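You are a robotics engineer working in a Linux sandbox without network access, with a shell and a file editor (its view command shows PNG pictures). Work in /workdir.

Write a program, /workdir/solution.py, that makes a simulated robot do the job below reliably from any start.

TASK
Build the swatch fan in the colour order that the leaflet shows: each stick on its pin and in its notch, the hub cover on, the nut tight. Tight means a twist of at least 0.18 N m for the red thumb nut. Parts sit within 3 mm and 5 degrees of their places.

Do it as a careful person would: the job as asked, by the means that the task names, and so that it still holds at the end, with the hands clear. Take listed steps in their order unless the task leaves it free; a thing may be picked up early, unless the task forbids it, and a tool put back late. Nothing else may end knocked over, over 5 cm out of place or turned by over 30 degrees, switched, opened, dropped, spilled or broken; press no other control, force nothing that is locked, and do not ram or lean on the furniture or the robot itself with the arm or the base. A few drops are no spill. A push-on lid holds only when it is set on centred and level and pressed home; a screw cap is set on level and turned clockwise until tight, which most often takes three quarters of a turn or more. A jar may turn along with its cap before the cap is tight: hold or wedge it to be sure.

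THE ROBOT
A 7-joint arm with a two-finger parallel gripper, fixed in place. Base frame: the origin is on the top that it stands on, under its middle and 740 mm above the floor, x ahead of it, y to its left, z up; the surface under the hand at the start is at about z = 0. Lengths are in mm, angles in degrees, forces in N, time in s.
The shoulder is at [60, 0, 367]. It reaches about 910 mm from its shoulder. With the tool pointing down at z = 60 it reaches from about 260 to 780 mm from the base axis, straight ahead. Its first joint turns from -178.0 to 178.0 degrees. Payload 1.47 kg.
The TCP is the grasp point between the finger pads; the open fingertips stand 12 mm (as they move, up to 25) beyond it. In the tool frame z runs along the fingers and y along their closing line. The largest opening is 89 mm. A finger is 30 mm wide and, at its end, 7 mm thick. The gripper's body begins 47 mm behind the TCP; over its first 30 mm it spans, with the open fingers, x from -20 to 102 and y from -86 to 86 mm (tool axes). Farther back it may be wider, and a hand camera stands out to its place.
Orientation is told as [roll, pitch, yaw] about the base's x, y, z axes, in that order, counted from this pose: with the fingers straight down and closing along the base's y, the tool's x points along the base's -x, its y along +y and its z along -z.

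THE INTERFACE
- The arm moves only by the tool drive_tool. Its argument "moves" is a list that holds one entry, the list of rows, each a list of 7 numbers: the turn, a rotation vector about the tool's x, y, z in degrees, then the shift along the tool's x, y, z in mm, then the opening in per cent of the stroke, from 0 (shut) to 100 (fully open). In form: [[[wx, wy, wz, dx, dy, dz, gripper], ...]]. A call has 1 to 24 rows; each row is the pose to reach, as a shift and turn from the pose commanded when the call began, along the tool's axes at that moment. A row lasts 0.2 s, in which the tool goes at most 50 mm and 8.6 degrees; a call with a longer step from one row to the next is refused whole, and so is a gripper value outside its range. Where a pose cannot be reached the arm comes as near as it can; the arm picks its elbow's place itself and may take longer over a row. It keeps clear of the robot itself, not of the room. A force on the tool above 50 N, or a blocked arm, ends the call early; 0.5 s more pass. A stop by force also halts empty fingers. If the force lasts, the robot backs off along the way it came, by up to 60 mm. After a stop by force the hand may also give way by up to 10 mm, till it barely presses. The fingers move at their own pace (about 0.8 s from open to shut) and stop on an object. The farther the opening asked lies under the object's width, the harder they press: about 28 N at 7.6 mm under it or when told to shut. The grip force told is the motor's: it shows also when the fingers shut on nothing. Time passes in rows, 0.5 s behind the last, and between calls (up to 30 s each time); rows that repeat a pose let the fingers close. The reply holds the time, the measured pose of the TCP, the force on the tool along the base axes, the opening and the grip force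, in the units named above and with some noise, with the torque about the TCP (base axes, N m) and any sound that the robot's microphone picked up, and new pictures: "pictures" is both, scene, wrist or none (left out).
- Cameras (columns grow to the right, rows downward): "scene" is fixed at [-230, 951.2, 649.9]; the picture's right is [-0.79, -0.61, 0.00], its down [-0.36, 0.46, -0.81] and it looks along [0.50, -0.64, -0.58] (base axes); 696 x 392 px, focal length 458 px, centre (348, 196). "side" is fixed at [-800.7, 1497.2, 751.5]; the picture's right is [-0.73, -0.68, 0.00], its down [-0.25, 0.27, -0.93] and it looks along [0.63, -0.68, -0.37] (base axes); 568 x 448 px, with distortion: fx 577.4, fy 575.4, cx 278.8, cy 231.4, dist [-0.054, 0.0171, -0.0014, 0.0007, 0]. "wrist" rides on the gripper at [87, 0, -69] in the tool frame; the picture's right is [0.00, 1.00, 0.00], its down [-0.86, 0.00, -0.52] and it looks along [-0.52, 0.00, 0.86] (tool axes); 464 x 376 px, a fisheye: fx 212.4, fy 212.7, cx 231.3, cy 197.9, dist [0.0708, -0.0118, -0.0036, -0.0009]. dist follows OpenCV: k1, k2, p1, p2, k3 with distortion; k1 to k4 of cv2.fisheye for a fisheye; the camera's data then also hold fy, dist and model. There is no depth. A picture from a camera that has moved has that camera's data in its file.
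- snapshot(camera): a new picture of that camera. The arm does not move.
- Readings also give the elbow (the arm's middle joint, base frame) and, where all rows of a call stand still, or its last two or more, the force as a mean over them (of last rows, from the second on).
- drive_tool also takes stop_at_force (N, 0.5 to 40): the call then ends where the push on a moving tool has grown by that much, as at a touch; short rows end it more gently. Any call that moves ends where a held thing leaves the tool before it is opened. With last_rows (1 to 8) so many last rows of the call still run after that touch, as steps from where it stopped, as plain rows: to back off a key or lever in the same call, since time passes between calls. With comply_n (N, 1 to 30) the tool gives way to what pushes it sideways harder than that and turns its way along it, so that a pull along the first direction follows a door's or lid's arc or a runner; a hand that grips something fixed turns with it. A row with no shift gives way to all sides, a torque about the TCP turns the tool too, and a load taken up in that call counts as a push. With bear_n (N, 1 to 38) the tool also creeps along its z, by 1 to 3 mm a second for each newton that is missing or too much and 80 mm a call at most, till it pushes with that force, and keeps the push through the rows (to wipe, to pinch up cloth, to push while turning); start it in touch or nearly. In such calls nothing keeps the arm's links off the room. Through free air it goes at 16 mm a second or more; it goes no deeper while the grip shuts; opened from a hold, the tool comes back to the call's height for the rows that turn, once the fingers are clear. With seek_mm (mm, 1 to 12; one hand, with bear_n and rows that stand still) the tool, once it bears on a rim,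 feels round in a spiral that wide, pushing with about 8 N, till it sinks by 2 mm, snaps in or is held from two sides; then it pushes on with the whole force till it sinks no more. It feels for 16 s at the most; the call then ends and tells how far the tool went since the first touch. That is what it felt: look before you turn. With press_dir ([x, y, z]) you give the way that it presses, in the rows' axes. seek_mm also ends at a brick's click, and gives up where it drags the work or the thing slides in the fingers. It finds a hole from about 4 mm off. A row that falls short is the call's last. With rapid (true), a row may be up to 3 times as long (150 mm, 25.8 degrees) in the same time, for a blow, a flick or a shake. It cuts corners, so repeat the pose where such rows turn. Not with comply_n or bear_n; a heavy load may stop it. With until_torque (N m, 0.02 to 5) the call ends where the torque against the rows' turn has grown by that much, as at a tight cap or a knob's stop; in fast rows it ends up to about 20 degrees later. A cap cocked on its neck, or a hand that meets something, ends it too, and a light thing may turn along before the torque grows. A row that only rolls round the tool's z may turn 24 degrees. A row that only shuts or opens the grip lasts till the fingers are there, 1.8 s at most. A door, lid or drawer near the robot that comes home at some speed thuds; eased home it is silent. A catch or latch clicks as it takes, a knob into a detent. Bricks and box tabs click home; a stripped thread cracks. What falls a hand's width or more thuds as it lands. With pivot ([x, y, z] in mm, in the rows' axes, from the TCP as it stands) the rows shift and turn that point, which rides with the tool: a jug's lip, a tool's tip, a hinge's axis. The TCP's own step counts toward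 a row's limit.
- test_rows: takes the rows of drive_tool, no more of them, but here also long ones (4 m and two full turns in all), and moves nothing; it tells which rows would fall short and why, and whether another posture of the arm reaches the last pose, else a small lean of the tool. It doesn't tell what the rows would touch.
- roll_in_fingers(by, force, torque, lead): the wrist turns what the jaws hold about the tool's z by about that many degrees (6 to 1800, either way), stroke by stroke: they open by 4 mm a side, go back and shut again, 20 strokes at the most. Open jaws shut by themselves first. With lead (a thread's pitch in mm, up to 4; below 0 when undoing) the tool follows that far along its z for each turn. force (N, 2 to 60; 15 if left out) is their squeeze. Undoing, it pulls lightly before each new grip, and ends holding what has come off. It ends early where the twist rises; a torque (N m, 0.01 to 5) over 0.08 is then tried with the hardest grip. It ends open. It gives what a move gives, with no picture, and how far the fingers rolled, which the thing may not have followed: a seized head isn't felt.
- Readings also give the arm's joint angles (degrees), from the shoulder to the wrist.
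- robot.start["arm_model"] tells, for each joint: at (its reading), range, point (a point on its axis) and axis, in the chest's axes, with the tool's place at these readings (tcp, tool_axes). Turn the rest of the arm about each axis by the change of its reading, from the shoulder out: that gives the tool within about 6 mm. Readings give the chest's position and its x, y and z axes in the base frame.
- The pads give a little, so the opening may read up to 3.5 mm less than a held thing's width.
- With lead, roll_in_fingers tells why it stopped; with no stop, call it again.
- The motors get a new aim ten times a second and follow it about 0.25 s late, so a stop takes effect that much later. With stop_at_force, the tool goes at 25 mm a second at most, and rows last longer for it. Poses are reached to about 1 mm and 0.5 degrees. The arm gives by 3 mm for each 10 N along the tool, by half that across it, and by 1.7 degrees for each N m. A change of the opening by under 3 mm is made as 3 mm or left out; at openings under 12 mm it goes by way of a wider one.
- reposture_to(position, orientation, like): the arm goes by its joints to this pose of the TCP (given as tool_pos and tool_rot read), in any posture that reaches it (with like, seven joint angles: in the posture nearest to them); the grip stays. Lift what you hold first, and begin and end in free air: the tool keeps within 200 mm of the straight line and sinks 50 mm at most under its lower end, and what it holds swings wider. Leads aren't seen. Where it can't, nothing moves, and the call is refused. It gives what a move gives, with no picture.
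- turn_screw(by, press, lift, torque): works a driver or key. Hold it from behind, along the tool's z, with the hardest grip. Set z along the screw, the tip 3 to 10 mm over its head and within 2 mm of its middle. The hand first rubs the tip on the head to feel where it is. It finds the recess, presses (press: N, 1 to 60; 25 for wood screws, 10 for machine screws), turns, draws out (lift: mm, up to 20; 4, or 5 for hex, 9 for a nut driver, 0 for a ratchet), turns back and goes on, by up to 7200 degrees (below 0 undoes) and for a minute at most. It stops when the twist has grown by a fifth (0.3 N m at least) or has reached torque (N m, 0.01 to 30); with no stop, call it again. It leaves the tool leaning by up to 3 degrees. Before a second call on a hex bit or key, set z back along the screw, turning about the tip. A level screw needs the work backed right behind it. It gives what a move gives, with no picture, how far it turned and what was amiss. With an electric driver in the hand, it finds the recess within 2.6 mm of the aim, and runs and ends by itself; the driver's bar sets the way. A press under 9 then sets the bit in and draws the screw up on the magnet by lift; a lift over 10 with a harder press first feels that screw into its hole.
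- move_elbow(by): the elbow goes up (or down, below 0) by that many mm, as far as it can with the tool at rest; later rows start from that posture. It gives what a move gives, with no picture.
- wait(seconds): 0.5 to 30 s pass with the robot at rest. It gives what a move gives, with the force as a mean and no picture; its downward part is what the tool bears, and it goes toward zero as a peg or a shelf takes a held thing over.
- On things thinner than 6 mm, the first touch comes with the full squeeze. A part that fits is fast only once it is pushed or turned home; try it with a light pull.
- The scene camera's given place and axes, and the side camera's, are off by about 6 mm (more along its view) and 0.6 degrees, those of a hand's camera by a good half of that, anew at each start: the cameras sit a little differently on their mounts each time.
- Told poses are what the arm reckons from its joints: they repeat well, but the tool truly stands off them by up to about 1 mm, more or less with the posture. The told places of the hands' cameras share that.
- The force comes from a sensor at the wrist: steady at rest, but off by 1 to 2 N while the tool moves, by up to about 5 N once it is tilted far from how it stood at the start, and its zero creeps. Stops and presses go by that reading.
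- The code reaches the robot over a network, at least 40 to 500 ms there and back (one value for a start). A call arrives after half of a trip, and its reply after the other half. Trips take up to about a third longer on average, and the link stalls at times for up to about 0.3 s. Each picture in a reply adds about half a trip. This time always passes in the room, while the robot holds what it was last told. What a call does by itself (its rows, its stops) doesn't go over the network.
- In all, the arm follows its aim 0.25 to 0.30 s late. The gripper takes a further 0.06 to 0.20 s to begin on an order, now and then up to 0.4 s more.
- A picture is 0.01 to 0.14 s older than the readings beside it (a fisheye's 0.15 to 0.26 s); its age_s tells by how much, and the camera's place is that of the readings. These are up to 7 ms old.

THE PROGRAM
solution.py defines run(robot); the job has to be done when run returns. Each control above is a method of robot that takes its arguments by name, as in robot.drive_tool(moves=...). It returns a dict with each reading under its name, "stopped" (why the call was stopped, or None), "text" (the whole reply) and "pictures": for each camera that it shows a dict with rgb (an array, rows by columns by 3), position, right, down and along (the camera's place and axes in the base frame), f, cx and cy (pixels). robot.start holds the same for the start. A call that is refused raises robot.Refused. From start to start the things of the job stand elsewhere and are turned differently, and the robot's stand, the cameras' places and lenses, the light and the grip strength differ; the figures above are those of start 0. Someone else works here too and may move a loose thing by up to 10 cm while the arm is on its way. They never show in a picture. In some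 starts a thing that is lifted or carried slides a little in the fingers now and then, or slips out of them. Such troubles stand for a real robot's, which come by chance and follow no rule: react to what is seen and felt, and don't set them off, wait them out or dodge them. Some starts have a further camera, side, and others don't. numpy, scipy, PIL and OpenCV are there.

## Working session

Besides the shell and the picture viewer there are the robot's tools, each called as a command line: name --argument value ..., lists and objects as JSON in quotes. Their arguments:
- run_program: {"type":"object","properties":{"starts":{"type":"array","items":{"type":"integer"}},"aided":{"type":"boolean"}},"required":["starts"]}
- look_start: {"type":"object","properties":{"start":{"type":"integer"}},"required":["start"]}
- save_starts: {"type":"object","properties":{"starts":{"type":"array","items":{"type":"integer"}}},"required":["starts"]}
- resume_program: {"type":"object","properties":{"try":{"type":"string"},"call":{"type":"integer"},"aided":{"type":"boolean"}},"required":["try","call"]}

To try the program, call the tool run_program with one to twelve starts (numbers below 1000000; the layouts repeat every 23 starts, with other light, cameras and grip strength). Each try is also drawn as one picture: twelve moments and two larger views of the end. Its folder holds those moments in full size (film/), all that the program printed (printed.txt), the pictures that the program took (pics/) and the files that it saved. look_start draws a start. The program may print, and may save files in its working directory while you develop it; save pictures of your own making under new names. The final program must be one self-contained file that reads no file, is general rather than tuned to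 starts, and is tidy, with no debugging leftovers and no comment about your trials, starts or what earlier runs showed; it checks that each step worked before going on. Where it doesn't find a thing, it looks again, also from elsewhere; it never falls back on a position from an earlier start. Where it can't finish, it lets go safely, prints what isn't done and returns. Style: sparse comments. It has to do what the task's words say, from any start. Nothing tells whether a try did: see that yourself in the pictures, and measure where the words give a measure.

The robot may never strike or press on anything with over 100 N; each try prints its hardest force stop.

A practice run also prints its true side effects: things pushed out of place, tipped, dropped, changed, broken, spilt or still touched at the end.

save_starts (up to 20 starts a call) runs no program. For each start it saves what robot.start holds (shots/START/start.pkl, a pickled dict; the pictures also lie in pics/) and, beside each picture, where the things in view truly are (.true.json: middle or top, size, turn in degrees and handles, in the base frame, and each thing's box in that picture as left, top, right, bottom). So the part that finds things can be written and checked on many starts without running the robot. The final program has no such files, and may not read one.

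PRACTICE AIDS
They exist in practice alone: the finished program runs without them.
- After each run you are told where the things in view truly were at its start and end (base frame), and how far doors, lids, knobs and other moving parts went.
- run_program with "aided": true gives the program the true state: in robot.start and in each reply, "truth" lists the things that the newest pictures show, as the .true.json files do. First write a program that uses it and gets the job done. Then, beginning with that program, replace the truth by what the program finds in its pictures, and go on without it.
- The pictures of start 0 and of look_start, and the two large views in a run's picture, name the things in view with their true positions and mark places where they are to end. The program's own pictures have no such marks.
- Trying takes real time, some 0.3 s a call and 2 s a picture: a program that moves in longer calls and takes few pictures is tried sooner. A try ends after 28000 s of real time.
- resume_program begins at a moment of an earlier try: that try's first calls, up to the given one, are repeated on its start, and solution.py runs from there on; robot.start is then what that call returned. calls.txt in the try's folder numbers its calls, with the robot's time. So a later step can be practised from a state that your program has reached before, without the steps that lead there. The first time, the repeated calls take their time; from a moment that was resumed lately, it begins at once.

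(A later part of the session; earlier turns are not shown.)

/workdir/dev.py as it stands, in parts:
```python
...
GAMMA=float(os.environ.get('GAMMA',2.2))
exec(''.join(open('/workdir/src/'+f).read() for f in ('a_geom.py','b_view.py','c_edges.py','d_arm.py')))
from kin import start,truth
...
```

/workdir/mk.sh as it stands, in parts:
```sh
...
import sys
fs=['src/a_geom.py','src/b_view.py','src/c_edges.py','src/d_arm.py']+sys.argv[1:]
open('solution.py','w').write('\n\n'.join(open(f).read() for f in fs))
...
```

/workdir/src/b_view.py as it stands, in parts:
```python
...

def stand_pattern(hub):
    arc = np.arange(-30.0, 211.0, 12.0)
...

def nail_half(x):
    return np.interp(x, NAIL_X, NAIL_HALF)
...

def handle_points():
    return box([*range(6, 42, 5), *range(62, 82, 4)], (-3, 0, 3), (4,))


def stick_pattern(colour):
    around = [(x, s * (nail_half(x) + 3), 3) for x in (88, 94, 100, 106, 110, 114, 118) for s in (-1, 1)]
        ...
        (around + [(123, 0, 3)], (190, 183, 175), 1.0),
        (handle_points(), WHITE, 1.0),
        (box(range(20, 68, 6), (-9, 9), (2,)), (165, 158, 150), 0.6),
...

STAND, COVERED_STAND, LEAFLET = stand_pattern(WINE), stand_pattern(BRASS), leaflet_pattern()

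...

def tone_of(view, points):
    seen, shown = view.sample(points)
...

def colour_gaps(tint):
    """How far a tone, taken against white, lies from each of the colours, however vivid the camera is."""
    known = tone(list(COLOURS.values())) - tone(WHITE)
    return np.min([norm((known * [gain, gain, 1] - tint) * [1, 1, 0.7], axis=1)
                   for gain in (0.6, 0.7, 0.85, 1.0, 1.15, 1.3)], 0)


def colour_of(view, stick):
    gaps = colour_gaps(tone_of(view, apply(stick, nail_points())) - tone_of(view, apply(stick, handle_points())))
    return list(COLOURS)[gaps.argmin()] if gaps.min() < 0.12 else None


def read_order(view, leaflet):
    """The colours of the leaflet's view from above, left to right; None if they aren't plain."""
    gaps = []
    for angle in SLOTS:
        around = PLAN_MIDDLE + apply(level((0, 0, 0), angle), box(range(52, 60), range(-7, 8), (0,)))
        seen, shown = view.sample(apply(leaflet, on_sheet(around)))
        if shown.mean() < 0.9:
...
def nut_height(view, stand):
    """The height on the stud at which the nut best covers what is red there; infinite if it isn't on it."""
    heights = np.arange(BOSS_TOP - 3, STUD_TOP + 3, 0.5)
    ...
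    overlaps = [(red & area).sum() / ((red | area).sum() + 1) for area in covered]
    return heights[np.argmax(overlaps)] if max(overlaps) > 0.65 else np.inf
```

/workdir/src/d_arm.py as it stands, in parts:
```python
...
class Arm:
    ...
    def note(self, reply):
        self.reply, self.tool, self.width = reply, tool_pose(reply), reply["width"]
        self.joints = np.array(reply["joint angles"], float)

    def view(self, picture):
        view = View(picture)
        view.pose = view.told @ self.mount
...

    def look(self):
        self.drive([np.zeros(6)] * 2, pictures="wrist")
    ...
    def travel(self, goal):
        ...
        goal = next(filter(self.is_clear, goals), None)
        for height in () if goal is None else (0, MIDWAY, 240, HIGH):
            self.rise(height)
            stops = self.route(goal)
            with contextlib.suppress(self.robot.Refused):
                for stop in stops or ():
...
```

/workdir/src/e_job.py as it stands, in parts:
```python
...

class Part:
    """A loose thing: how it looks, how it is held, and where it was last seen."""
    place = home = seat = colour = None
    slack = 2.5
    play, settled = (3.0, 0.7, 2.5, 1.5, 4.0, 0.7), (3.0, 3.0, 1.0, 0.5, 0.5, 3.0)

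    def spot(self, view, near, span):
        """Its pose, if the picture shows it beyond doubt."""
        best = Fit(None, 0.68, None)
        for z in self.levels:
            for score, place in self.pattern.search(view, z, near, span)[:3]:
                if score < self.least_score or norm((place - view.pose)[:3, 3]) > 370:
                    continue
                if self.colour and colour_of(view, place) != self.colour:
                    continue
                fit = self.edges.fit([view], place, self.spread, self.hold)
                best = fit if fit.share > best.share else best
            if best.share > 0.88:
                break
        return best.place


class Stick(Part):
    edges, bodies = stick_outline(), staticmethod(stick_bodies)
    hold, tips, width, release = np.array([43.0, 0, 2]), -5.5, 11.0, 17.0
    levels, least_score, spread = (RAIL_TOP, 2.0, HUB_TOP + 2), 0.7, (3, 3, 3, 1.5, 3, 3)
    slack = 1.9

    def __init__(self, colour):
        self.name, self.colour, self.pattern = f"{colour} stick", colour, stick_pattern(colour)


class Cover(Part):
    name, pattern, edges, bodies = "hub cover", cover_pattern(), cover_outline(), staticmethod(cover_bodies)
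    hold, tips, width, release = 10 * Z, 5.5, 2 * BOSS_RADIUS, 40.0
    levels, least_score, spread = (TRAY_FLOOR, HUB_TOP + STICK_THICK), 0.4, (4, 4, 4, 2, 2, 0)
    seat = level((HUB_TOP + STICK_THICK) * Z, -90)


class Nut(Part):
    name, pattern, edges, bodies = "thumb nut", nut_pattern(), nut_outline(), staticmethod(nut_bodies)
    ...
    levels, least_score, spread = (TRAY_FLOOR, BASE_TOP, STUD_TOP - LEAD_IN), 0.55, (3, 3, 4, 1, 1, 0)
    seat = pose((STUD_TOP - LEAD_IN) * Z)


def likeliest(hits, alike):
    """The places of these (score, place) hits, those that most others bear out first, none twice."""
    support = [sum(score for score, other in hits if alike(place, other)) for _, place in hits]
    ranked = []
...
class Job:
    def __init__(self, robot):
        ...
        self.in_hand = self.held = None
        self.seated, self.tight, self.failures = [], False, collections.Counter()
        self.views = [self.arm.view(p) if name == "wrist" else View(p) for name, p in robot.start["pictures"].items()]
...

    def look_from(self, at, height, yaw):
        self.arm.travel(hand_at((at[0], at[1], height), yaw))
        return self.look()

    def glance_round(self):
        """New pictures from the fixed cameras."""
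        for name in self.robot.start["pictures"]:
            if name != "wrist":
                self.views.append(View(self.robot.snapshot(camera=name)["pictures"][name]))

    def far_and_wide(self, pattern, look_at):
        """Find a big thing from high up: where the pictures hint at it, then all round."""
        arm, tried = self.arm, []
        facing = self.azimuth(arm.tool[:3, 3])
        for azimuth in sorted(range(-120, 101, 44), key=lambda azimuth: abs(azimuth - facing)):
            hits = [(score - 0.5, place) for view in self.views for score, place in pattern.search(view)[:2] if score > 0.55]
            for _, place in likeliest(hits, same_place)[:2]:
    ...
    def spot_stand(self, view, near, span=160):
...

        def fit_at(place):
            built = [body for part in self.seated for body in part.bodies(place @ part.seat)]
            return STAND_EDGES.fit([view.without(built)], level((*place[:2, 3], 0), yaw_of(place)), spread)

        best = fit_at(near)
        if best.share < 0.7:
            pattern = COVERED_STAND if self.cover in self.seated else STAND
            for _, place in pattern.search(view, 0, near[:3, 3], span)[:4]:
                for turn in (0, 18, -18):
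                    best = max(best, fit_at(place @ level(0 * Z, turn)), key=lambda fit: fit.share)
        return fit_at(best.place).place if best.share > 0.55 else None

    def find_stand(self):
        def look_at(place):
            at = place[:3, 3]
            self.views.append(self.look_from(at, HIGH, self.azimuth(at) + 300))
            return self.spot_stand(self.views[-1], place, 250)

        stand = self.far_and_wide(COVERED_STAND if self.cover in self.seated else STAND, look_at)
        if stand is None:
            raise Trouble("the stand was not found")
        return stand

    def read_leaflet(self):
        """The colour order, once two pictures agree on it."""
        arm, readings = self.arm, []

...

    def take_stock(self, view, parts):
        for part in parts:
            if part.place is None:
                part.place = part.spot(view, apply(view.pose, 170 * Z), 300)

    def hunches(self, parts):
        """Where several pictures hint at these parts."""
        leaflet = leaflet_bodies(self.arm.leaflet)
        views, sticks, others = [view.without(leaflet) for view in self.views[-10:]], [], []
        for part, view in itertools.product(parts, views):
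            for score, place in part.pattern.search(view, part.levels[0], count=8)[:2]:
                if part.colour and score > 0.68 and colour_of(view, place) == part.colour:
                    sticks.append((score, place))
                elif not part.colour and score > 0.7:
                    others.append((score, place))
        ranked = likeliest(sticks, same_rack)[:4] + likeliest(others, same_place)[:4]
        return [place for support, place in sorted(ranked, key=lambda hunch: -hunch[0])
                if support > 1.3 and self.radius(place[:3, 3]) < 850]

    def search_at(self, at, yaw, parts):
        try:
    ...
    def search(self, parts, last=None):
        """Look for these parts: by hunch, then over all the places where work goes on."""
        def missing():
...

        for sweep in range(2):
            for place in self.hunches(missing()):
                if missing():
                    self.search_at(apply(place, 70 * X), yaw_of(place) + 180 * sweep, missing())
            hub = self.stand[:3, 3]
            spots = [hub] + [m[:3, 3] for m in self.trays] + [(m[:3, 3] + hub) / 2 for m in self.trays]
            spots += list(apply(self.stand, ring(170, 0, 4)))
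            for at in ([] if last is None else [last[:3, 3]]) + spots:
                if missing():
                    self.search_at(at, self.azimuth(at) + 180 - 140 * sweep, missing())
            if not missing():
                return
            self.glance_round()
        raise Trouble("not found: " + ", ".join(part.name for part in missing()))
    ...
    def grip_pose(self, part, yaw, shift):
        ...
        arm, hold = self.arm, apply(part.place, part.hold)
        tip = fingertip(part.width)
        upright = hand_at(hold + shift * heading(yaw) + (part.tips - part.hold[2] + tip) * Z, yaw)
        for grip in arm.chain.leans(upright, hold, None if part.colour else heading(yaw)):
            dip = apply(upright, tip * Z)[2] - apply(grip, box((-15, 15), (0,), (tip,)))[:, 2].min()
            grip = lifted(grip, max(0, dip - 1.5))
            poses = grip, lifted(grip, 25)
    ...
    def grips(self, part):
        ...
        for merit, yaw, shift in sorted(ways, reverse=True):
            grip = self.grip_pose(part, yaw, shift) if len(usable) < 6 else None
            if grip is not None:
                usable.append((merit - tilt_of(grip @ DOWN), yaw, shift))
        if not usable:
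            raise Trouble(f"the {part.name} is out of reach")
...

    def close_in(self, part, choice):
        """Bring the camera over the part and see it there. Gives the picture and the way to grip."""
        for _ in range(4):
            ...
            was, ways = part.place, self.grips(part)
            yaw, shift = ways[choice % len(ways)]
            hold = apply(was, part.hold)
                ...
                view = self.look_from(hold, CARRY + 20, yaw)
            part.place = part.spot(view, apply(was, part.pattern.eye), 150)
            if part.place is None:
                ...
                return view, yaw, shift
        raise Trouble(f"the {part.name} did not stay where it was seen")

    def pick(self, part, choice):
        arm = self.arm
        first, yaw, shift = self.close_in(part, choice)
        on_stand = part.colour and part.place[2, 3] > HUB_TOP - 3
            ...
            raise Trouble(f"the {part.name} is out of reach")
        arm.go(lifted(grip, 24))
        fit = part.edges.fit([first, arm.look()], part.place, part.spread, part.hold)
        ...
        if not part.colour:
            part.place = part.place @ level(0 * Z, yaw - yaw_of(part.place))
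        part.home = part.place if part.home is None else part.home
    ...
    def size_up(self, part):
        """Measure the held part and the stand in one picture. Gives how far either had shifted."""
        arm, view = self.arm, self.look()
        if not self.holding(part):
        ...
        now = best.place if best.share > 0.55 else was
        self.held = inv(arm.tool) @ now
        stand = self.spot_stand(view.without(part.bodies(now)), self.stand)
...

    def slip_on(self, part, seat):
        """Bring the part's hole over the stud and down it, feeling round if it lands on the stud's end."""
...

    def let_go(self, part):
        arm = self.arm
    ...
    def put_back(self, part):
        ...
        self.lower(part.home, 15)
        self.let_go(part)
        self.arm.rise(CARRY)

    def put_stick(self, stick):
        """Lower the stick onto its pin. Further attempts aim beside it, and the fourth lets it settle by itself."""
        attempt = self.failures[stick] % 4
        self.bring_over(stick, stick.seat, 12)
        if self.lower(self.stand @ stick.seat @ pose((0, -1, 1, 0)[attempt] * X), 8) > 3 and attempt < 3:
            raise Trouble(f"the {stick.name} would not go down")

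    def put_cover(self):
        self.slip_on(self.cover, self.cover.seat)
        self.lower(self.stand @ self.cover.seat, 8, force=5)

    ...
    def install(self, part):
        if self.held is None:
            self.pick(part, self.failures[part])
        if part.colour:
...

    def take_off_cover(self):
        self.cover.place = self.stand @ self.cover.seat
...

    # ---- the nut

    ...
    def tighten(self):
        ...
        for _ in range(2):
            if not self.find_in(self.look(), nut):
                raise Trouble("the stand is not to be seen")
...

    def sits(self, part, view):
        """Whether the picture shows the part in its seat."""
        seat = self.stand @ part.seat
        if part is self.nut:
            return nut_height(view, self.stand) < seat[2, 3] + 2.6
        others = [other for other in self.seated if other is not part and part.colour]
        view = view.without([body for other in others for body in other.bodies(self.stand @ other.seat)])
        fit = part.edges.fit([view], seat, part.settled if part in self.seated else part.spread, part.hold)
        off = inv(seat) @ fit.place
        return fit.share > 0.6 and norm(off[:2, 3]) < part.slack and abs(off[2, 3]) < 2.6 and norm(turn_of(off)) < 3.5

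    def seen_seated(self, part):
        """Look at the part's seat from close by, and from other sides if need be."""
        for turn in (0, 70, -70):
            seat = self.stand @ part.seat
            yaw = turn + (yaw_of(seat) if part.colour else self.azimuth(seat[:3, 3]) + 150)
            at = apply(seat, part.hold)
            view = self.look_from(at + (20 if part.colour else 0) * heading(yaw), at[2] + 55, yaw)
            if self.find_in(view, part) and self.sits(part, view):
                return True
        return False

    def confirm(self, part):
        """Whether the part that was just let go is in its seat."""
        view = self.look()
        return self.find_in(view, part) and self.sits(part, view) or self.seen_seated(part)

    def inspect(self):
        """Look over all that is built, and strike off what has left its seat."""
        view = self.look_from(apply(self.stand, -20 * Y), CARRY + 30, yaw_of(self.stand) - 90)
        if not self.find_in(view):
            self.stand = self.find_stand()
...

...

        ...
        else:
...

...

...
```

View /workdir/m0.png

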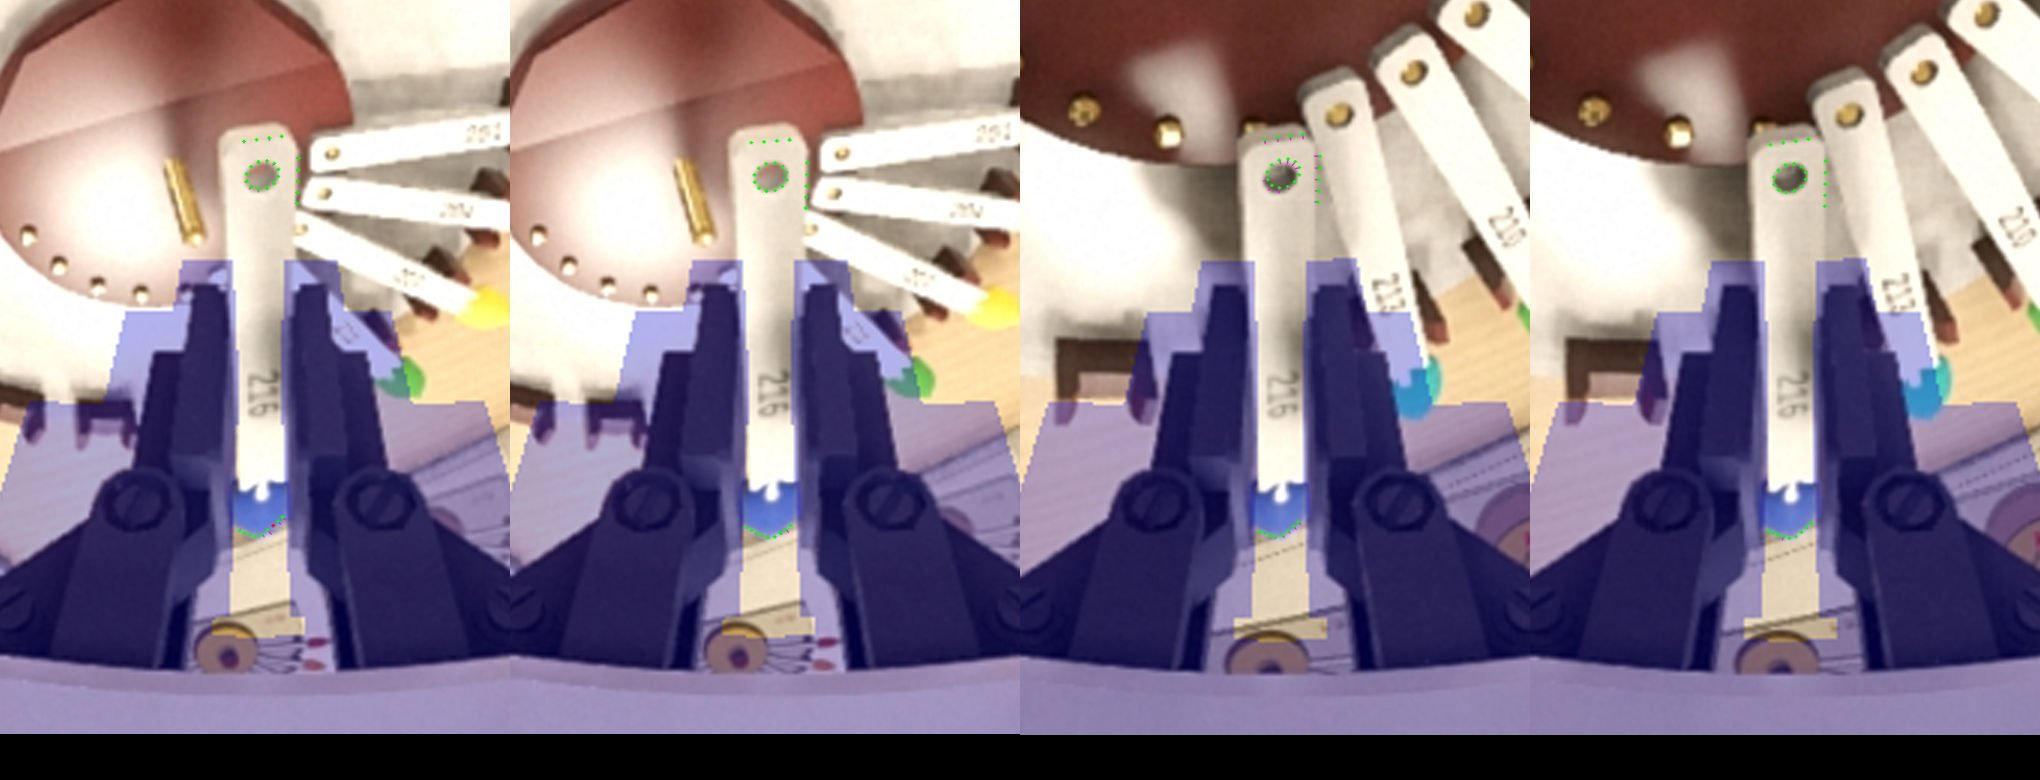

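```bash
cd /workdir && cp -r src src_v5 && python - <<'E'
import re
def sub(f,a,b,n=1):
    s=open(f).read(); assert s.count(a)>=1,(f,a[:60]); open(f,'w').write(s.replace(a,b) if n==0 else s.replace(a,b,n))
def between(f,a,b,new):
    s=open(f).read(); i=s.index(a); j=s.index(b,i); open(f,'w').write(s[:i]+new+s[j:])
B,D,E='src/b_view.py','src/d_arm.py','src/e_job.py'
between(B,'def stand_pattern(hub):','def nail_half','''def stand_pattern(seated=()):
    """The stand with these parts on it."""
    covered = any(part.colour is None for part in seated)
    sticks = [part for part in seated if part.colour]
    free = np.array([a for a in SLOTS if all(abs(wrap(a - yaw_of(stick.seat))) > 1 for stick in sticks)])
    return Pattern([
        (np.vstack([disc(40, HUB_TOP), 48 * heading(np.arange(190.0, 351.0, 20.0)) + HUB_TOP * Z]), BRASS if covered else WINE, 1.0),
        (np.vstack([r * heading(np.arange(-30.0, 211.0, 12.0)) for r in (64, 94)]) + BASE_TOP * Z, WHITE, 1.5),
        (113 * heading(np.r_[free, free - 3, free + 3, SLOTS[[0, -1]] + (4.5, -4.5)]) + HUB_TOP * Z, WINE, 0.1 + 0.09 * len(free)),
        (113 * heading(SLOTS[1:] + 9) + BASE_TOP * Z, (185, 180, 178), 0.3),
        (box((-112, 112), (-12, -28, -44), (BASE_TOP,)), WHITE, 0.4),
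        (np.vstack([box(range(-110, 111, 20), (-72,), (0,)), 145 * heading(np.r_[SLOTS + 9, 0, free])]), WOOD, 0.8),
        *((apply(stick.seat, nail_points()[::3]), COLOURS[stick.colour], 0.1) for stick in sticks),
    ], 50, 6)


''')
sub(B,"STAND, COVERED_STAND, LEAFLET = stand_pattern(WINE), stand_pattern(BRASS), leaflet_pattern()","LEAFLET = leaflet_pattern()")
between(B,'def tone_of(view, points):','def read_order','''def colour_gaps(tint):
    """How far a tone, taken against white, lies from each of the colours, however vivid the camera is."""
    known = tone(list(COLOURS.values())) - tone(WHITE)
    return np.min([norm((known * [gain, gain, min(gain, 1) ** 0.5] - tint) * [1, 1, 0.5], axis=1)
                   for gain in (0.6, 0.7, 0.85, 1.0, 1.15, 1.3)], 0)


def nail_gaps(view, stick):
    """The gaps of a stick's nail, taken where it does not gleam and against the handle next to it."""
    samples = [view.sample(apply(stick, points)) for points in (nail_points(), box(range(62, 82, 3), (-3, 0, 3), (4,)))]
    if min(shown.mean() for _, shown in samples) < 0.4:
        return np.full(len(COLOURS), np.inf)
    nail, handle = (seen[shown] for seen, shown in samples)
    matt = nail[np.argsort(nail[:, 2])[:len(nail) // 2]]
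    return colour_gaps(np.median(matt, 0) - np.r_[view.white[:2], np.median(handle[:, 2])])


''')
sub(B,'''def handle_points():
    return box([*range(6, 42, 5), *range(62, 82, 4)], (-3, 0, 3), (4,))


''','')
sub(B,"(handle_points(), WHITE, 1.0),","(box([*range(6, 42, 5), *range(62, 82, 4)], (-3, 0, 3), (4,)), WHITE, 1.0),")
sub(D,'''        self.joints = np.array(reply["joint angles"], float)
''','''        self.joints = np.array(reply["joint angles"], float)
        if "left the tool" in (reply.get("stopped") or ""):
            raise Trouble("a part has slipped out of the fingers")
''')
sub(D,'''            self.rise(height)
            stops = self.route(goal)
''','''            if height == HIGH:
                self.note(self.robot.move_elbow(by=300))
            self.rise(height)
            stops = self.route(goal)
''')
sub(D,"(0, MIDWAY, 240, HIGH):","(0, MIDWAY, 240, HIGH, 440):")
between(E,'class Part:','class Cover(Part):','''class Part:
    """A loose thing: how it looks, how it is held, and where it was last seen."""
    place = home = seat = colour = None
    play, nudges = (3.0, 0.7, 2.5, 1.5, 4.0, 0.7), ()

    def has_colour(self, view, place, leeway=0.0):
        return True

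    def fit(self, view, place, spread, nudges):
        """Its edges laid on the picture; a poor fit is tried again from these shifts of the pose."""
        best = self.edges.fit([view], place, spread, self.hold)
        for nudge in nudges:
            if best.share < 0.88:
                fit = self.edges.fit([view], place @ pose(nudge), spread, self.hold)
                best = fit if fit.share > best.share + 0.05 else best
        return best

    def spot(self, view, near, span):
        """Its pose, if the picture shows it beyond doubt."""
        best = Fit(None, 0.68, None)
        if self.place is not None:
            fit = self.fit(view, self.place, self.spread, self.nudges)
            best = fit if fit.share > 0.8 and self.has_colour(view, fit.place, 0.04) else best
        for z in self.levels:
            for score, place in self.pattern.search(view, z, near, span)[:3] if best.share < 0.88 else ():
                if score > self.least_score and norm((place - view.pose)[:3, 3]) < 370 and self.has_colour(view, place):
                    fit = self.fit(view, place, self.spread, self.nudges)
                    best = fit if fit.share > best.share else best
        return best.place

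    def sits(self, view, seat):
        """Whether the picture shows it in this seat; None if it doesn't tell."""
        fit = self.edges.fit([view], seat, self.spread, self.hold)
        off = inv(seat) @ fit.place
        return None if fit.share < 0.6 else norm(off[:2, 3]) < 2.5 and abs(off[2, 3]) < 2.6 and tilt_of(off) < 3.5


class Stick(Part):
    edges, bodies = stick_outline(), staticmethod(stick_bodies)
    hold, tips, width, release = np.array([43.0, 0, 2]), -5.5, 11.0, 17.0
    levels, least_score, spread = (RAIL_TOP, 2.0, HUB_TOP + 2), 0.7, (3, 3, 3, 1.5, 3, 3)
    nudges = box((-4, 4, -8, 8), (0,), (0,))

    def __init__(self, colour):
        self.name, self.colour, self.pattern = f"{colour} stick", colour, stick_pattern(colour)

    def has_colour(self, view, place, leeway=0.0):
        gaps = nail_gaps(view, place)
        return gaps[list(COLOURS).index(self.colour)] <= min(0.12, gaps.min()) + leeway

    def sits(self, view, seat):
        """As it rests in its notch, the eye stands high or aside when the pin is not in it."""
        fit = self.edges.fit([view], seat, (1.5, 1.0, 0.4, 0.5, 2.0, 3.0), (113 - PIN_CIRCLE) * X)
        off = inv(seat) @ fit.place
        return None if fit.share < 0.7 else norm(off[:2, 3]) < 1.9 and abs(off[2, 3]) < 1.6 and tilt_of(off) < 3


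''')
sub(E,'''    seat = pose((STUD_TOP - LEAD_IN) * Z)
''','''    seat = pose((STUD_TOP - LEAD_IN) * Z)

    def sits(self, view, seat):
        height = nut_height(view, at_height(seat, 0))
        return None if height is None else height < seat[2, 3] + 2.6
''')
sub(B,"best covers what is red there; infinite if it isn't on it.","best covers what is red there, or None.")
sub(B,"if max(overlaps) > 0.65 else np.inf","if max(overlaps) > 0.65 else None")
between(E,'    def look(self):','    def glance_round','''    def look_from(self, at, height, yaw):
        self.arm.travel(hand_at((at[0], at[1], height), yaw))
        return self.arm.look()

    def built(self, stand):
        return [body for part in self.seated for body in part.bodies(stand @ part.seat)]

    def without_print(self, view):
        return view if self.arm.leaflet is None else view.without(leaflet_bodies(self.arm.leaflet))

    def loose_things(self, view):
        """The view without what could be taken for a loose part."""
        return self.without_print(view).without(self.built(self.stand))

''')
sub(E,"for view in self.views for score, place in pattern.search(view)[:2] if score > 0.55]","for view in self.views[-10:]\n                    for score, place in pattern.search(view)[:2] if score > 0.55]")
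between(E,'        def fit_at(place):','    def read_leaflet','''        def fit_at(place):
            return STAND_EDGES.fit([view.without(self.built(place))], level((*place[:2, 3], 0), yaw_of(place)), spread)

        fits = [fit_at(near)]
        if fits[0].share < 0.7:
            for _, place in stand_pattern(self.seated).search(self.without_print(view), 0, near[:3, 3], span)[:4]:
                fits += [fit_at(place @ level(0 * Z, turn)) for turn in (0, 18, -18)]
        for fit in sorted(fits, key=lambda fit: -fit.share)[:2] + fits[:1]:
            fit = fit_at(fit.place)
            if fit.share > (0.55 if self.stand is None or max(apart(fit.place, near)) < 5 else 0.7):
                return fit.place
        return None

    def find_stand(self):
        def look_at(place):
            at = place[:3, 3]
            self.views.append(self.look_from(at, HIGH if self.stand is None else MIDWAY, self.azimuth(at) + 300))
            return self.spot_stand(self.views[-1], place, 250)

        stand = None if self.stand is None else look_at(self.stand)
        stand = self.far_and_wide(stand_pattern(self.seated), look_at) if stand is None else stand
        if stand is None:
            raise Trouble("the stand was not found")
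        return stand

''')
between(E,'    def take_stock','    def search_at','''    def take_stock(self, view, parts):
        for part in parts:
            if part.place is None:
                part.place = part.spot(self.loose_things(view), apply(view.pose, 170 * Z), 300)

    def hunches(self, parts):
        """Where several pictures hint at these parts."""
        sticks, others = [], []
        for part, view in itertools.product(parts, [self.loose_things(view) for view in self.views[-10:]]):
            for score, place in part.pattern.search(view, part.levels[0], count=8)[:2]:
                if score > 0.68 and part.has_colour(view, place) and apart(place, self.stand)[0] < 560:
                    (sticks if part.colour else others).append((score, place))
        ranked = likeliest(sticks, same_rack)[:4] + likeliest(others, same_place)[:4]
        return [place for support, place in sorted(ranked, key=lambda hunch: -hunch[0])
                if support > 1.3 and self.radius(place[:3, 3]) < 850]

''')
between(E,'        for sweep in range(2):','            if not missing():\n                return\n','''        for sweep in range(2):
            if last is not None:
                self.search_at(last[:3, 3], self.azimuth(last[:3, 3]) + 180 - 140 * sweep, missing())
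            for place in self.hunches(missing()):
                if missing():
                    self.search_at(apply(place, 70 * X), yaw_of(place) + 180 * sweep, missing())
            hub = self.stand[:3, 3]
            spots = [hub] + [m[:3, 3] for m in self.trays] + [(m[:3, 3] + hub) / 2 for m in self.trays]
            for at in spots + list(apply(self.stand, ring(170, 0, 4))):
                if missing():
                    self.search_at(at, self.azimuth(at) + 180 - 140 * sweep, missing())
''')
sub(E,'"""Look for these parts: by hunch, then over all the places where work goes on."""','"""Look for these parts: where last seen, by hunch, then over all the places where work goes on."""')
sub(E,'''        tip = fingertip(part.width)
        upright =''','''        tip, half, yaw = fingertip(part.width), part.width / 2 + 7, yaw_of(part.place) if part.colour else yaw
        upright =''')
sub(E,"box((-15, 15), (0,), (tip,)))[:, 2].min()\n            grip = lifted","box((-15, 15), (-half, half), (tip,)))[:, 2].min()\n            grip = lifted")
between(E,'            part.place = part.spot(view, apply(was','        raise Trouble(f"the {part.name} did not stay','''            part.place = part.spot(self.loose_things(view), apply(was, part.pattern.eye), 150)
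            if part.place is None:
                self.search([part], was)
            elif norm((part.place - was)[:2, 3]) < 12 and abs(wrap(yaw_of(part.place) - yaw_of(was))) < 10:
                grip = self.grip_pose(part, yaw, shift)
                if grip is not None:
                    return view, grip
''')
sub(E,"Gives the picture and the way to grip.","Gives the picture and the pose to grip it in.")
sub(E,"first, yaw, shift = self.close_in(part, choice)","first, grip = self.close_in(part, choice)")
sub(E,'''        grip = self.grip_pose(part, yaw, shift)
        if grip is None:
            raise Trouble(f"the {part.name} is out of reach")
        arm.go(lifted(grip, 24))''','''        arm.go(lifted(grip, 24))''')
sub(E,"level(0 * Z, yaw - yaw_of(part.place))","level(0 * Z, yaw_of(grip @ DOWN) - yaw_of(part.place))")
between(E,'        arm, view = self.arm, self.look()','        self.held = inv(arm.tool) @ now','''        arm, view = self.arm, self.arm.look()
        if not self.holding(part):
            raise Trouble(f"the {part.name} has left the fingers")
        was = arm.tool @ self.held
        fit = part.fit(view, was, part.play, box((0, -4, 4, -8, 8, -13, 13), (0,), (0, -5))[1:])
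        now = fit.place if fit.share > 0.55 else was
''')
between(E,'    def slip_on','    def let_go','''    def feel_round(self, force, width):
        """Circle the held part under a light push till it finds its way down. Gives how far it sank."""
        arm, before = self.arm, self.arm.tool[2, 3]
        arm.drive([np.zeros(6)] * 2, bear_n=force, seek_mm=width, press_dir=(-arm.tool[2, :3]).tolist())
        return before - arm.tool[2, 3]

    def slip_on(self, part, seat):
        """Bring the part's hole over the stud and down it."""
        entered = at_height(seat, STUD_TOP - LEAD_IN)
        self.bring_over(part, entered, LEAD_IN + 7)
        height = self.lower(self.stand @ entered, LEAD_IN + 4)
        if height > LEAD_IN / 2:
            height -= self.feel_round(6, 4)
            if height > LEAD_IN / 2:
                raise Trouble(f"the {part.name} missed the stud")
            self.held = inv(self.arm.tool) @ lifted(self.stand @ entered, height)

''')
between(E,'    def put_stick','    def put_cover','''    def put_stick(self, stick):
        """Lower the stick onto its pin. At every third attempt it is left to settle by itself."""
        self.bring_over(stick, stick.seat, 12)
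        height = self.lower(self.stand @ stick.seat, 8)
        if 0.6 < height < 5:
            height -= self.feel_round(4, 2.5)
        if height > 2.5 and self.failures[stick] % 3 < 2:
            raise Trouble(f"the {stick.name} would not go down")

''')
between(E,'    def take_off_cover','    # ---- the nut','')
sub(E,'''        self.let_go(part)
        if not self.confirm(part):''','''        self.inspected = self.inspected and part is self.nut
        self.let_go(part)
        if not self.confirm(part):''')
sub(E,"self.find_in(self.look(), nut)","self.find_in(self.arm.look(), nut)")
between(E,'    def sits(self, part, view):','    def next_part','''    def sits(self, part, view):
        others = [other for other in self.seated if other is not part and part.colour]
        view = view.without([body for other in others for body in other.bodies(self.stand @ other.seat)])
        return part.sits(view, self.stand @ part.seat)

    def seen_seated(self, part):
        """Look at the part's seat from close by, and from other sides till a picture tells."""
        for turn in (0, 70, -70):
            seat = self.stand @ part.seat
            yaw = turn + (yaw_of(seat) if part.colour else self.azimuth(seat[:3, 3]) + 150)
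            at = apply(seat, part.hold)
            view = self.look_from(at + (20 if part.colour else 0) * heading(yaw), at[2] + 55, yaw)
            verdict = self.sits(part, view) if self.find_in(view, part) else None
            if verdict is not None:
                return verdict
        return False

    def confirm(self, part):
        """Whether the part that was just let go is in its seat."""
        view = self.arm.look()
        return self.find_in(view, part) and self.sits(part, view) or self.seen_seated(part)

    def inspect(self):
        """Look over what lies on top of the stand, and strike off what has left its seat."""
        view = self.look_from(apply(self.stand, 8 * Y), CARRY + 30, yaw_of(self.stand) - 90)
        if not self.find_in(view):
            self.stand = self.find_stand()
        on_top = self.seated[-1:] if self.cover in self.seated else self.seated
        for part in [part for part in on_top if not self.sits(part, view)]:
            if not self.seen_seated(part):
                self.seated.remove(part)
                part.place = self.stand @ part.seat

    # ---- the whole

''')
between(E,'    def step(self, part):','    def build(self):','''    def step(self, part):
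        if part is None:
            self.tighten()
        elif part is self.cover and not self.inspected:
            if part.home is not None:
                self.pick(part)
                self.put_back(part)
            self.inspect()
            self.inspected = self.next_part() is part
        else:
            self.install(part)

    def recover(self, part):
        """Get clear after a step that failed. The part is kept if it is still held well."""
        arm, failures = self.arm, self.failures[part]
        if self.held is not None:
            arm.grip(0)
            if not self.holding(part):
                below = arm.tool @ self.held
                part.place, self.held = level((*below[:2, 3], part.levels[0]), yaw_of(below)), None
                self.inspected = self.inspected and part is self.nut
        if self.held is None and arm.opening < part.release:
            arm.grip(part.release)
        arm.rise(CARRY)
        if self.held is not None and (failures % 3 == 2 or part is self.cover and not self.inspected):
            self.put_back(part)
        if self.held is None and (part is self.nut or part.colour and failures % 3 == 2):
            self.inspect()

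''')
sub(E,"self.pick(part, self.failures[part])","self.pick(part)")
sub(E,"def pick(self, part, choice):","def pick(self, part):")
sub(E,"self.close_in(part, choice)","self.close_in(part)")
sub(E,"def close_in(self, part, choice):","def close_in(self, part):")
sub(E,"ways[choice % len(ways)]","ways[self.failures[part] % len(ways)]")
sub(E,"self.seated, self.tight, self.failures = [], False, collections.Counter()","self.seated, self.failures = [], collections.Counter()\n        self.inspected = self.tight = False")
sub(E,"self.failures[part] += 1\n                if self.failures[part] > 11:","self.failures[part or self.nut] += 1\n                if self.failures[part or self.nut] > 11:")
sub('tail.py',"lambda j,r,p,c:'%s held","lambda j,r,p:'%s held")
sub('tail.py',"_wrap(Job,'recover'","_wrap(Job,'feel_round',lambda j,r,*a:'%.1f %s'%(r,(j.arm.reply['stopped'] or '')[:90]))\n_wrap(Job,'recover'")
sub('tail.py',"""    if _sys._getframe(2).f_code.co_name in ('pick','size_up','sits','calibrate') and r.share>0.45""","""    if _sys._getframe(2).f_code.co_name in ('pick','sits','calibrate') and r.share>0.45""")
sub('tail.py',"_wrap(Job,'spot_stand'","_wrap(Part,'fit',lambda p,r,v,place,*a:'size_up %.2f %s'%(r.share,_six(inv(place)@r.place)) if _sys._getframe(2).f_code.co_name=='size_up' else None)\n_wrap(Job,'spot_stand'")
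sub('tail.py',"('stand','trays','held','tight','threaded')","('stand','trays','held','tight','inspected')")
E
./mk.sh src/e_job.py && python -c "import solution" && python -m pyflakes solution.py 2>/dev/null; grep -n "self.look()\|colour_of\|COVERED\|STAND\b" src/*.py
```

```text
(no output)
```

```bash
cd /workdir && sed -i "s/for f in ('a_geom.py','b_view.py','c_edges.py','d_arm.py')/for f in ('a_geom.py','b_view.py','c_edges.py','d_arm.py','e_job.py')/" dev.py && cat > t19.py <<'E'
from dev import *
import re
# leaflet reading and stick seats
tot=collections.Counter(); rows=[]
for d in sorted(glob.glob('runs/02[0-3]_start*')):
    run=d[5:]
    if not os.path.exists(d+'/state_survey.pkl'): continue
    leaflet=pickle.load(open(d+'/state_survey.pkl','rb'))['leaflet']
    for i,e in enumerate(rawlog(run)):
        if i>130: break
        l=Lazy(e)
        if l.tag=='look_at':
            v=l.view(); r=LEAFLET.search(v,0,apply(leaflet,LEAFLET.eye),150)[:1]
            if r and r[0][0]>0.8:
                o=read_order(v,r[0][1]); tot[(round(l.tool[2,3],-2),'none' if o is None else o==list(COLOURS))]+=1
        if l.tag in('confirm','look_from') and l.stand is not None and l.held is None and i>12:
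            on=[(k,c,l.truth.get(c+' swatch stick')) for k,c in enumerate(COLOURS)]
            on=[(k,c,t) for k,c,t in on if t and norm(np.array(t['centre'][:2])-apply(l.stand@slot(k),(57,0,0))[:2])<12]
            cov=l.truth.get('hub cover') or l.truth.get('brass hub cover')
            if not on or norm(l.tool[:2,3]-l.stand[:2,3])>140 or l.tool[2,3]>140: continue
            if any('cover' in n and t['centre'][2]>30 for n,t in l.truth.items()): continue
            if l.tag=='look_from' and l.tool[2,3]<130: continue
            v=l.view(); j=Job.__new__(Job); j.stand=l.stand; j.arm=type('A',(),dict(leaflet=leaflet))
            j.seated=[]
            for k,c,t in on:
                s=Stick.__new__(Stick); s.colour=c; s.seat=slot(k); j.seated.append(s)
            if not j.find_in(v): tot['nostand']+=1; continue
            for s,(k,c,t) in list(zip(j.seated,on))[-1 if l.tag=='confirm' else 0:]:
                ok=t['tilt']==0 and t['centre'][2]==25 and abs(wrap(t['yaw']-yaw_of(j.stand)-SLOTS[k]))<2.2
                r=j.sits(s,v); tot[(l.tag,'truth',ok,'said',r if r is None else bool(r))]+=1
                if r is not None and bool(r)!=ok: print(run,i,l.tag,c,t,round(wrap(t['yaw']-yaw_of(j.stand)-SLOTS[k]),1),r)
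for k,v in sorted(tot.items(),key=str): print(k,v)
E
time python t19.py
```

```text
021_start7 64 look_from pink {'name': 'pink swatch stick', 'centre': [393.0, 161.0, 25.0], 'size': [125.0, 18.0, 6.0], 'yaw': -168.0, 'tilt': 0, 'foot_top_z': [22.0, 28.0]} -0.3 False
022_start11 64 look_from teal {'name': 'teal swatch stick', 'centre': [413.0, -384.0, 26.0], 'size': [125.0, 18.0, 6.0], 'yaw': -82.0, 'tilt': 2, 'foot_top_z': [20.0, 31.0]} 0.2 True
022_start22 121 look_from yellow {'name': 'yellow swatch stick', 'centre': [280.0, 474.0, 25.0], 'size': [125.0, 18.0, 6.0], 'yaw': 38.0, 'tilt': 0, 'foot_top_z': [22.0, 28.0]} -0.1 False
('confirm', 'truth', False, 'said', False) 9
('confirm', 'truth', np.True_, 'said', None) 2
('confirm', 'truth', np.True_, 'said', True) 197
('look_from', 'truth', False, 'said', False) 11
('look_from', 'truth', False, 'said', True) 1
('look_from', 'truth', np.True_, 'said', False) 2
('look_from', 'truth', np.True_, 'said', True) 279
real	0m19.431s
user	0m18.457s
sys	0m0.782s
```

```bash
cd /workdir && cat > t20.py <<'E'
from dev import *
rng=np.random.default_rng(0); tot=collections.Counter()
for d in sorted(glob.glob('runs/02[0-2]_start*'))[::2]:
    run=d[5:]
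    if not os.path.exists(d+'/state_survey.pkl'): continue
    leaflet=pickle.load(open(d+'/state_survey.pkl','rb'))['leaflet']
    for i,e in enumerate(rawlog(run)):
        if i>100: break
        l=Lazy(e)
        if l.stand is None or l.tool[2,3]<100 or norm(l.tool[:2,3]-l.stand[:2,3])>30 or (i%3 and l.held is not None): continue
        ts=tp(l.truth,'swatch stand')
        if ts is None or apart(ts,l.stand)[0]>4: continue
        j=Job.__new__(Job); j.stand=l.stand; j.arm=type('A',(),dict(leaflet=leaflet)); j.seated=[]
        for k,c in enumerate(COLOURS):
            t=l.truth.get(c+' swatch stick')
            if t and t['centre'][2] in(25,26):
                s=Stick.__new__(Stick); s.colour=c; s.seat=slot(k); j.seated.append(s)
        if any('cover' in n and t['centre'][2]==34 for n,t in l.truth.items()): j.seated.append(Cover())
        v=l.view()
        if l.held is not None:
            P=Stick if l.width<15 else Cover if l.width>25.5 else Nut
            v=v.without(P.bodies(l.tool@l.held))
        near=pose(80*heading(rng.uniform(0,360)))@l.stand@level(0*Z,rng.uniform(-20,20))
        t0=time.time(); r=j.spot_stand(v,near)
        res='none' if r is None else 'ok' if max(apart(r,l.stand))<3 else 'WRONG'
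        tot[(min(len(j.seated)//4,2)+(len(j.seated)>10),'held' if l.held is not None else 'free',res)]+=1
        if res=='WRONG': print(run,i,len(j.seated),six(inv(l.stand)@r))
for k,v in sorted(tot.items(),key=str): print(k,v)
print(time.time()-t0)
E
time python t20.py
```

```text
022_start19 79 10 [ 0.4   0.75  1.29  0.05  0.03 -9.12]
022_start19 80 10 [ 0.53  0.68  1.94  0.07 -0.1  -9.18]
(0, 'free', 'ok') 1
(0, 'held', 'none') 5
(0, 'held', 'ok') 14
(1, 'free', 'ok') 2
(1, 'held', 'ok') 14
(2, 'free', 'WRONG') 2
(2, 'free', 'ok') 14
(2, 'held', 'none') 5
(2, 'held', 'ok') 6
(3, 'free', 'ok') 29
(3, 'held', 'ok') 2
0.33469486236572266
real	0m33.943s
user	0m33.294s
sys	0m0.117s
```

```bash
cd /workdir && cat > t21.py <<'E'
from dev import *
tot=collections.Counter()
for d in sorted(glob.glob('runs/02[0-3]_start*')):
    run=d[5:]
    if not os.path.exists(d+'/state_survey.pkl'): continue
    leaflet=pickle.load(open(d+'/state_survey.pkl','rb'))['leaflet']
    for i,e in enumerate(rawlog(run)):
        l=Lazy(e)
        if run=='022_start19' and i in (79,80): print(six(l.stand),l.truth['swatch stand'])
        if l.tag in ('read_leaflet','<lambda>'):
            v=l.view(); r=LEAFLET.search(v,0,apply(leaflet,LEAFLET.eye),150)[:1]
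            if r and r[0][0]>0.8:
                o=read_order(v,r[0][1]); tot[(round(l.tool[2,3],-2),'none' if o is None else o==list(COLOURS))]+=1
        if i>12 and run!='022_start19': break
for k,v in sorted(tot.items(),key=str): print(k,v)
E
time python t21.py
```

```text
[190.94 368.27  -1.48  -0.09  -0.02  33.3 ] {'name': 'swatch stand', 'centre': [176.0, 401.0, 27.0], 'size': [250.0, 181.0, 54.0], 'yaw': 24.0, 'tilt': 0, 'foot_top_z': [0.0, 54.0]}
[190.94 368.27  -1.48  -0.09  -0.02  33.3 ] {'name': 'swatch stand', 'centre': [176.0, 401.0, 27.0], 'size': [250.0, 181.0, 54.0], 'yaw': 24.0, 'tilt': 0, 'foot_top_z': [0.0, 54.0]}
(np.float64(200.0), True) 43
(np.float64(300.0), 'none') 16
(np.float64(300.0), True) 7
real	0m17.824s
user	0m16.389s
sys	0m1.109s
```

```bash
cd /workdir && cat > quick.py <<'E'
_run=run
def run(robot):
    class R:
        def __getattr__(s,k):
            if _J[0] and _J[0].arm.reply['t']>1100: raise SystemExit
            return getattr(robot,k)
        def roll_in_fingers(s,**k):
            r=robot.roll_in_fingers(**dict(k,by=100)); _say('rolled',r['joint angles']); _J[0].tight=True; raise Trouble('quick end')
    try: _run(R())
    except SystemExit: print('time cap')
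E
cat > summ.sh <<'E'
#!/bin/bash
for d in /workdir/runs/$1_start*; do echo "== $(basename $d) end $(tail -1 $d/trace.txt | cut -c1-50) seeks $(grep -c feel_round $d/trace.txt)"; grep -E '!!|STOP|False|None$' $d/trace.txt | grep -v "quick end\|spot \|seek_mm\|felt" | cut -c1-${2:-130} | head -${3:-14}; done
E
chmod +x summ.sh; ./mk.sh src/e_job.py tail.py quick.py
```

```text
(no output)
```

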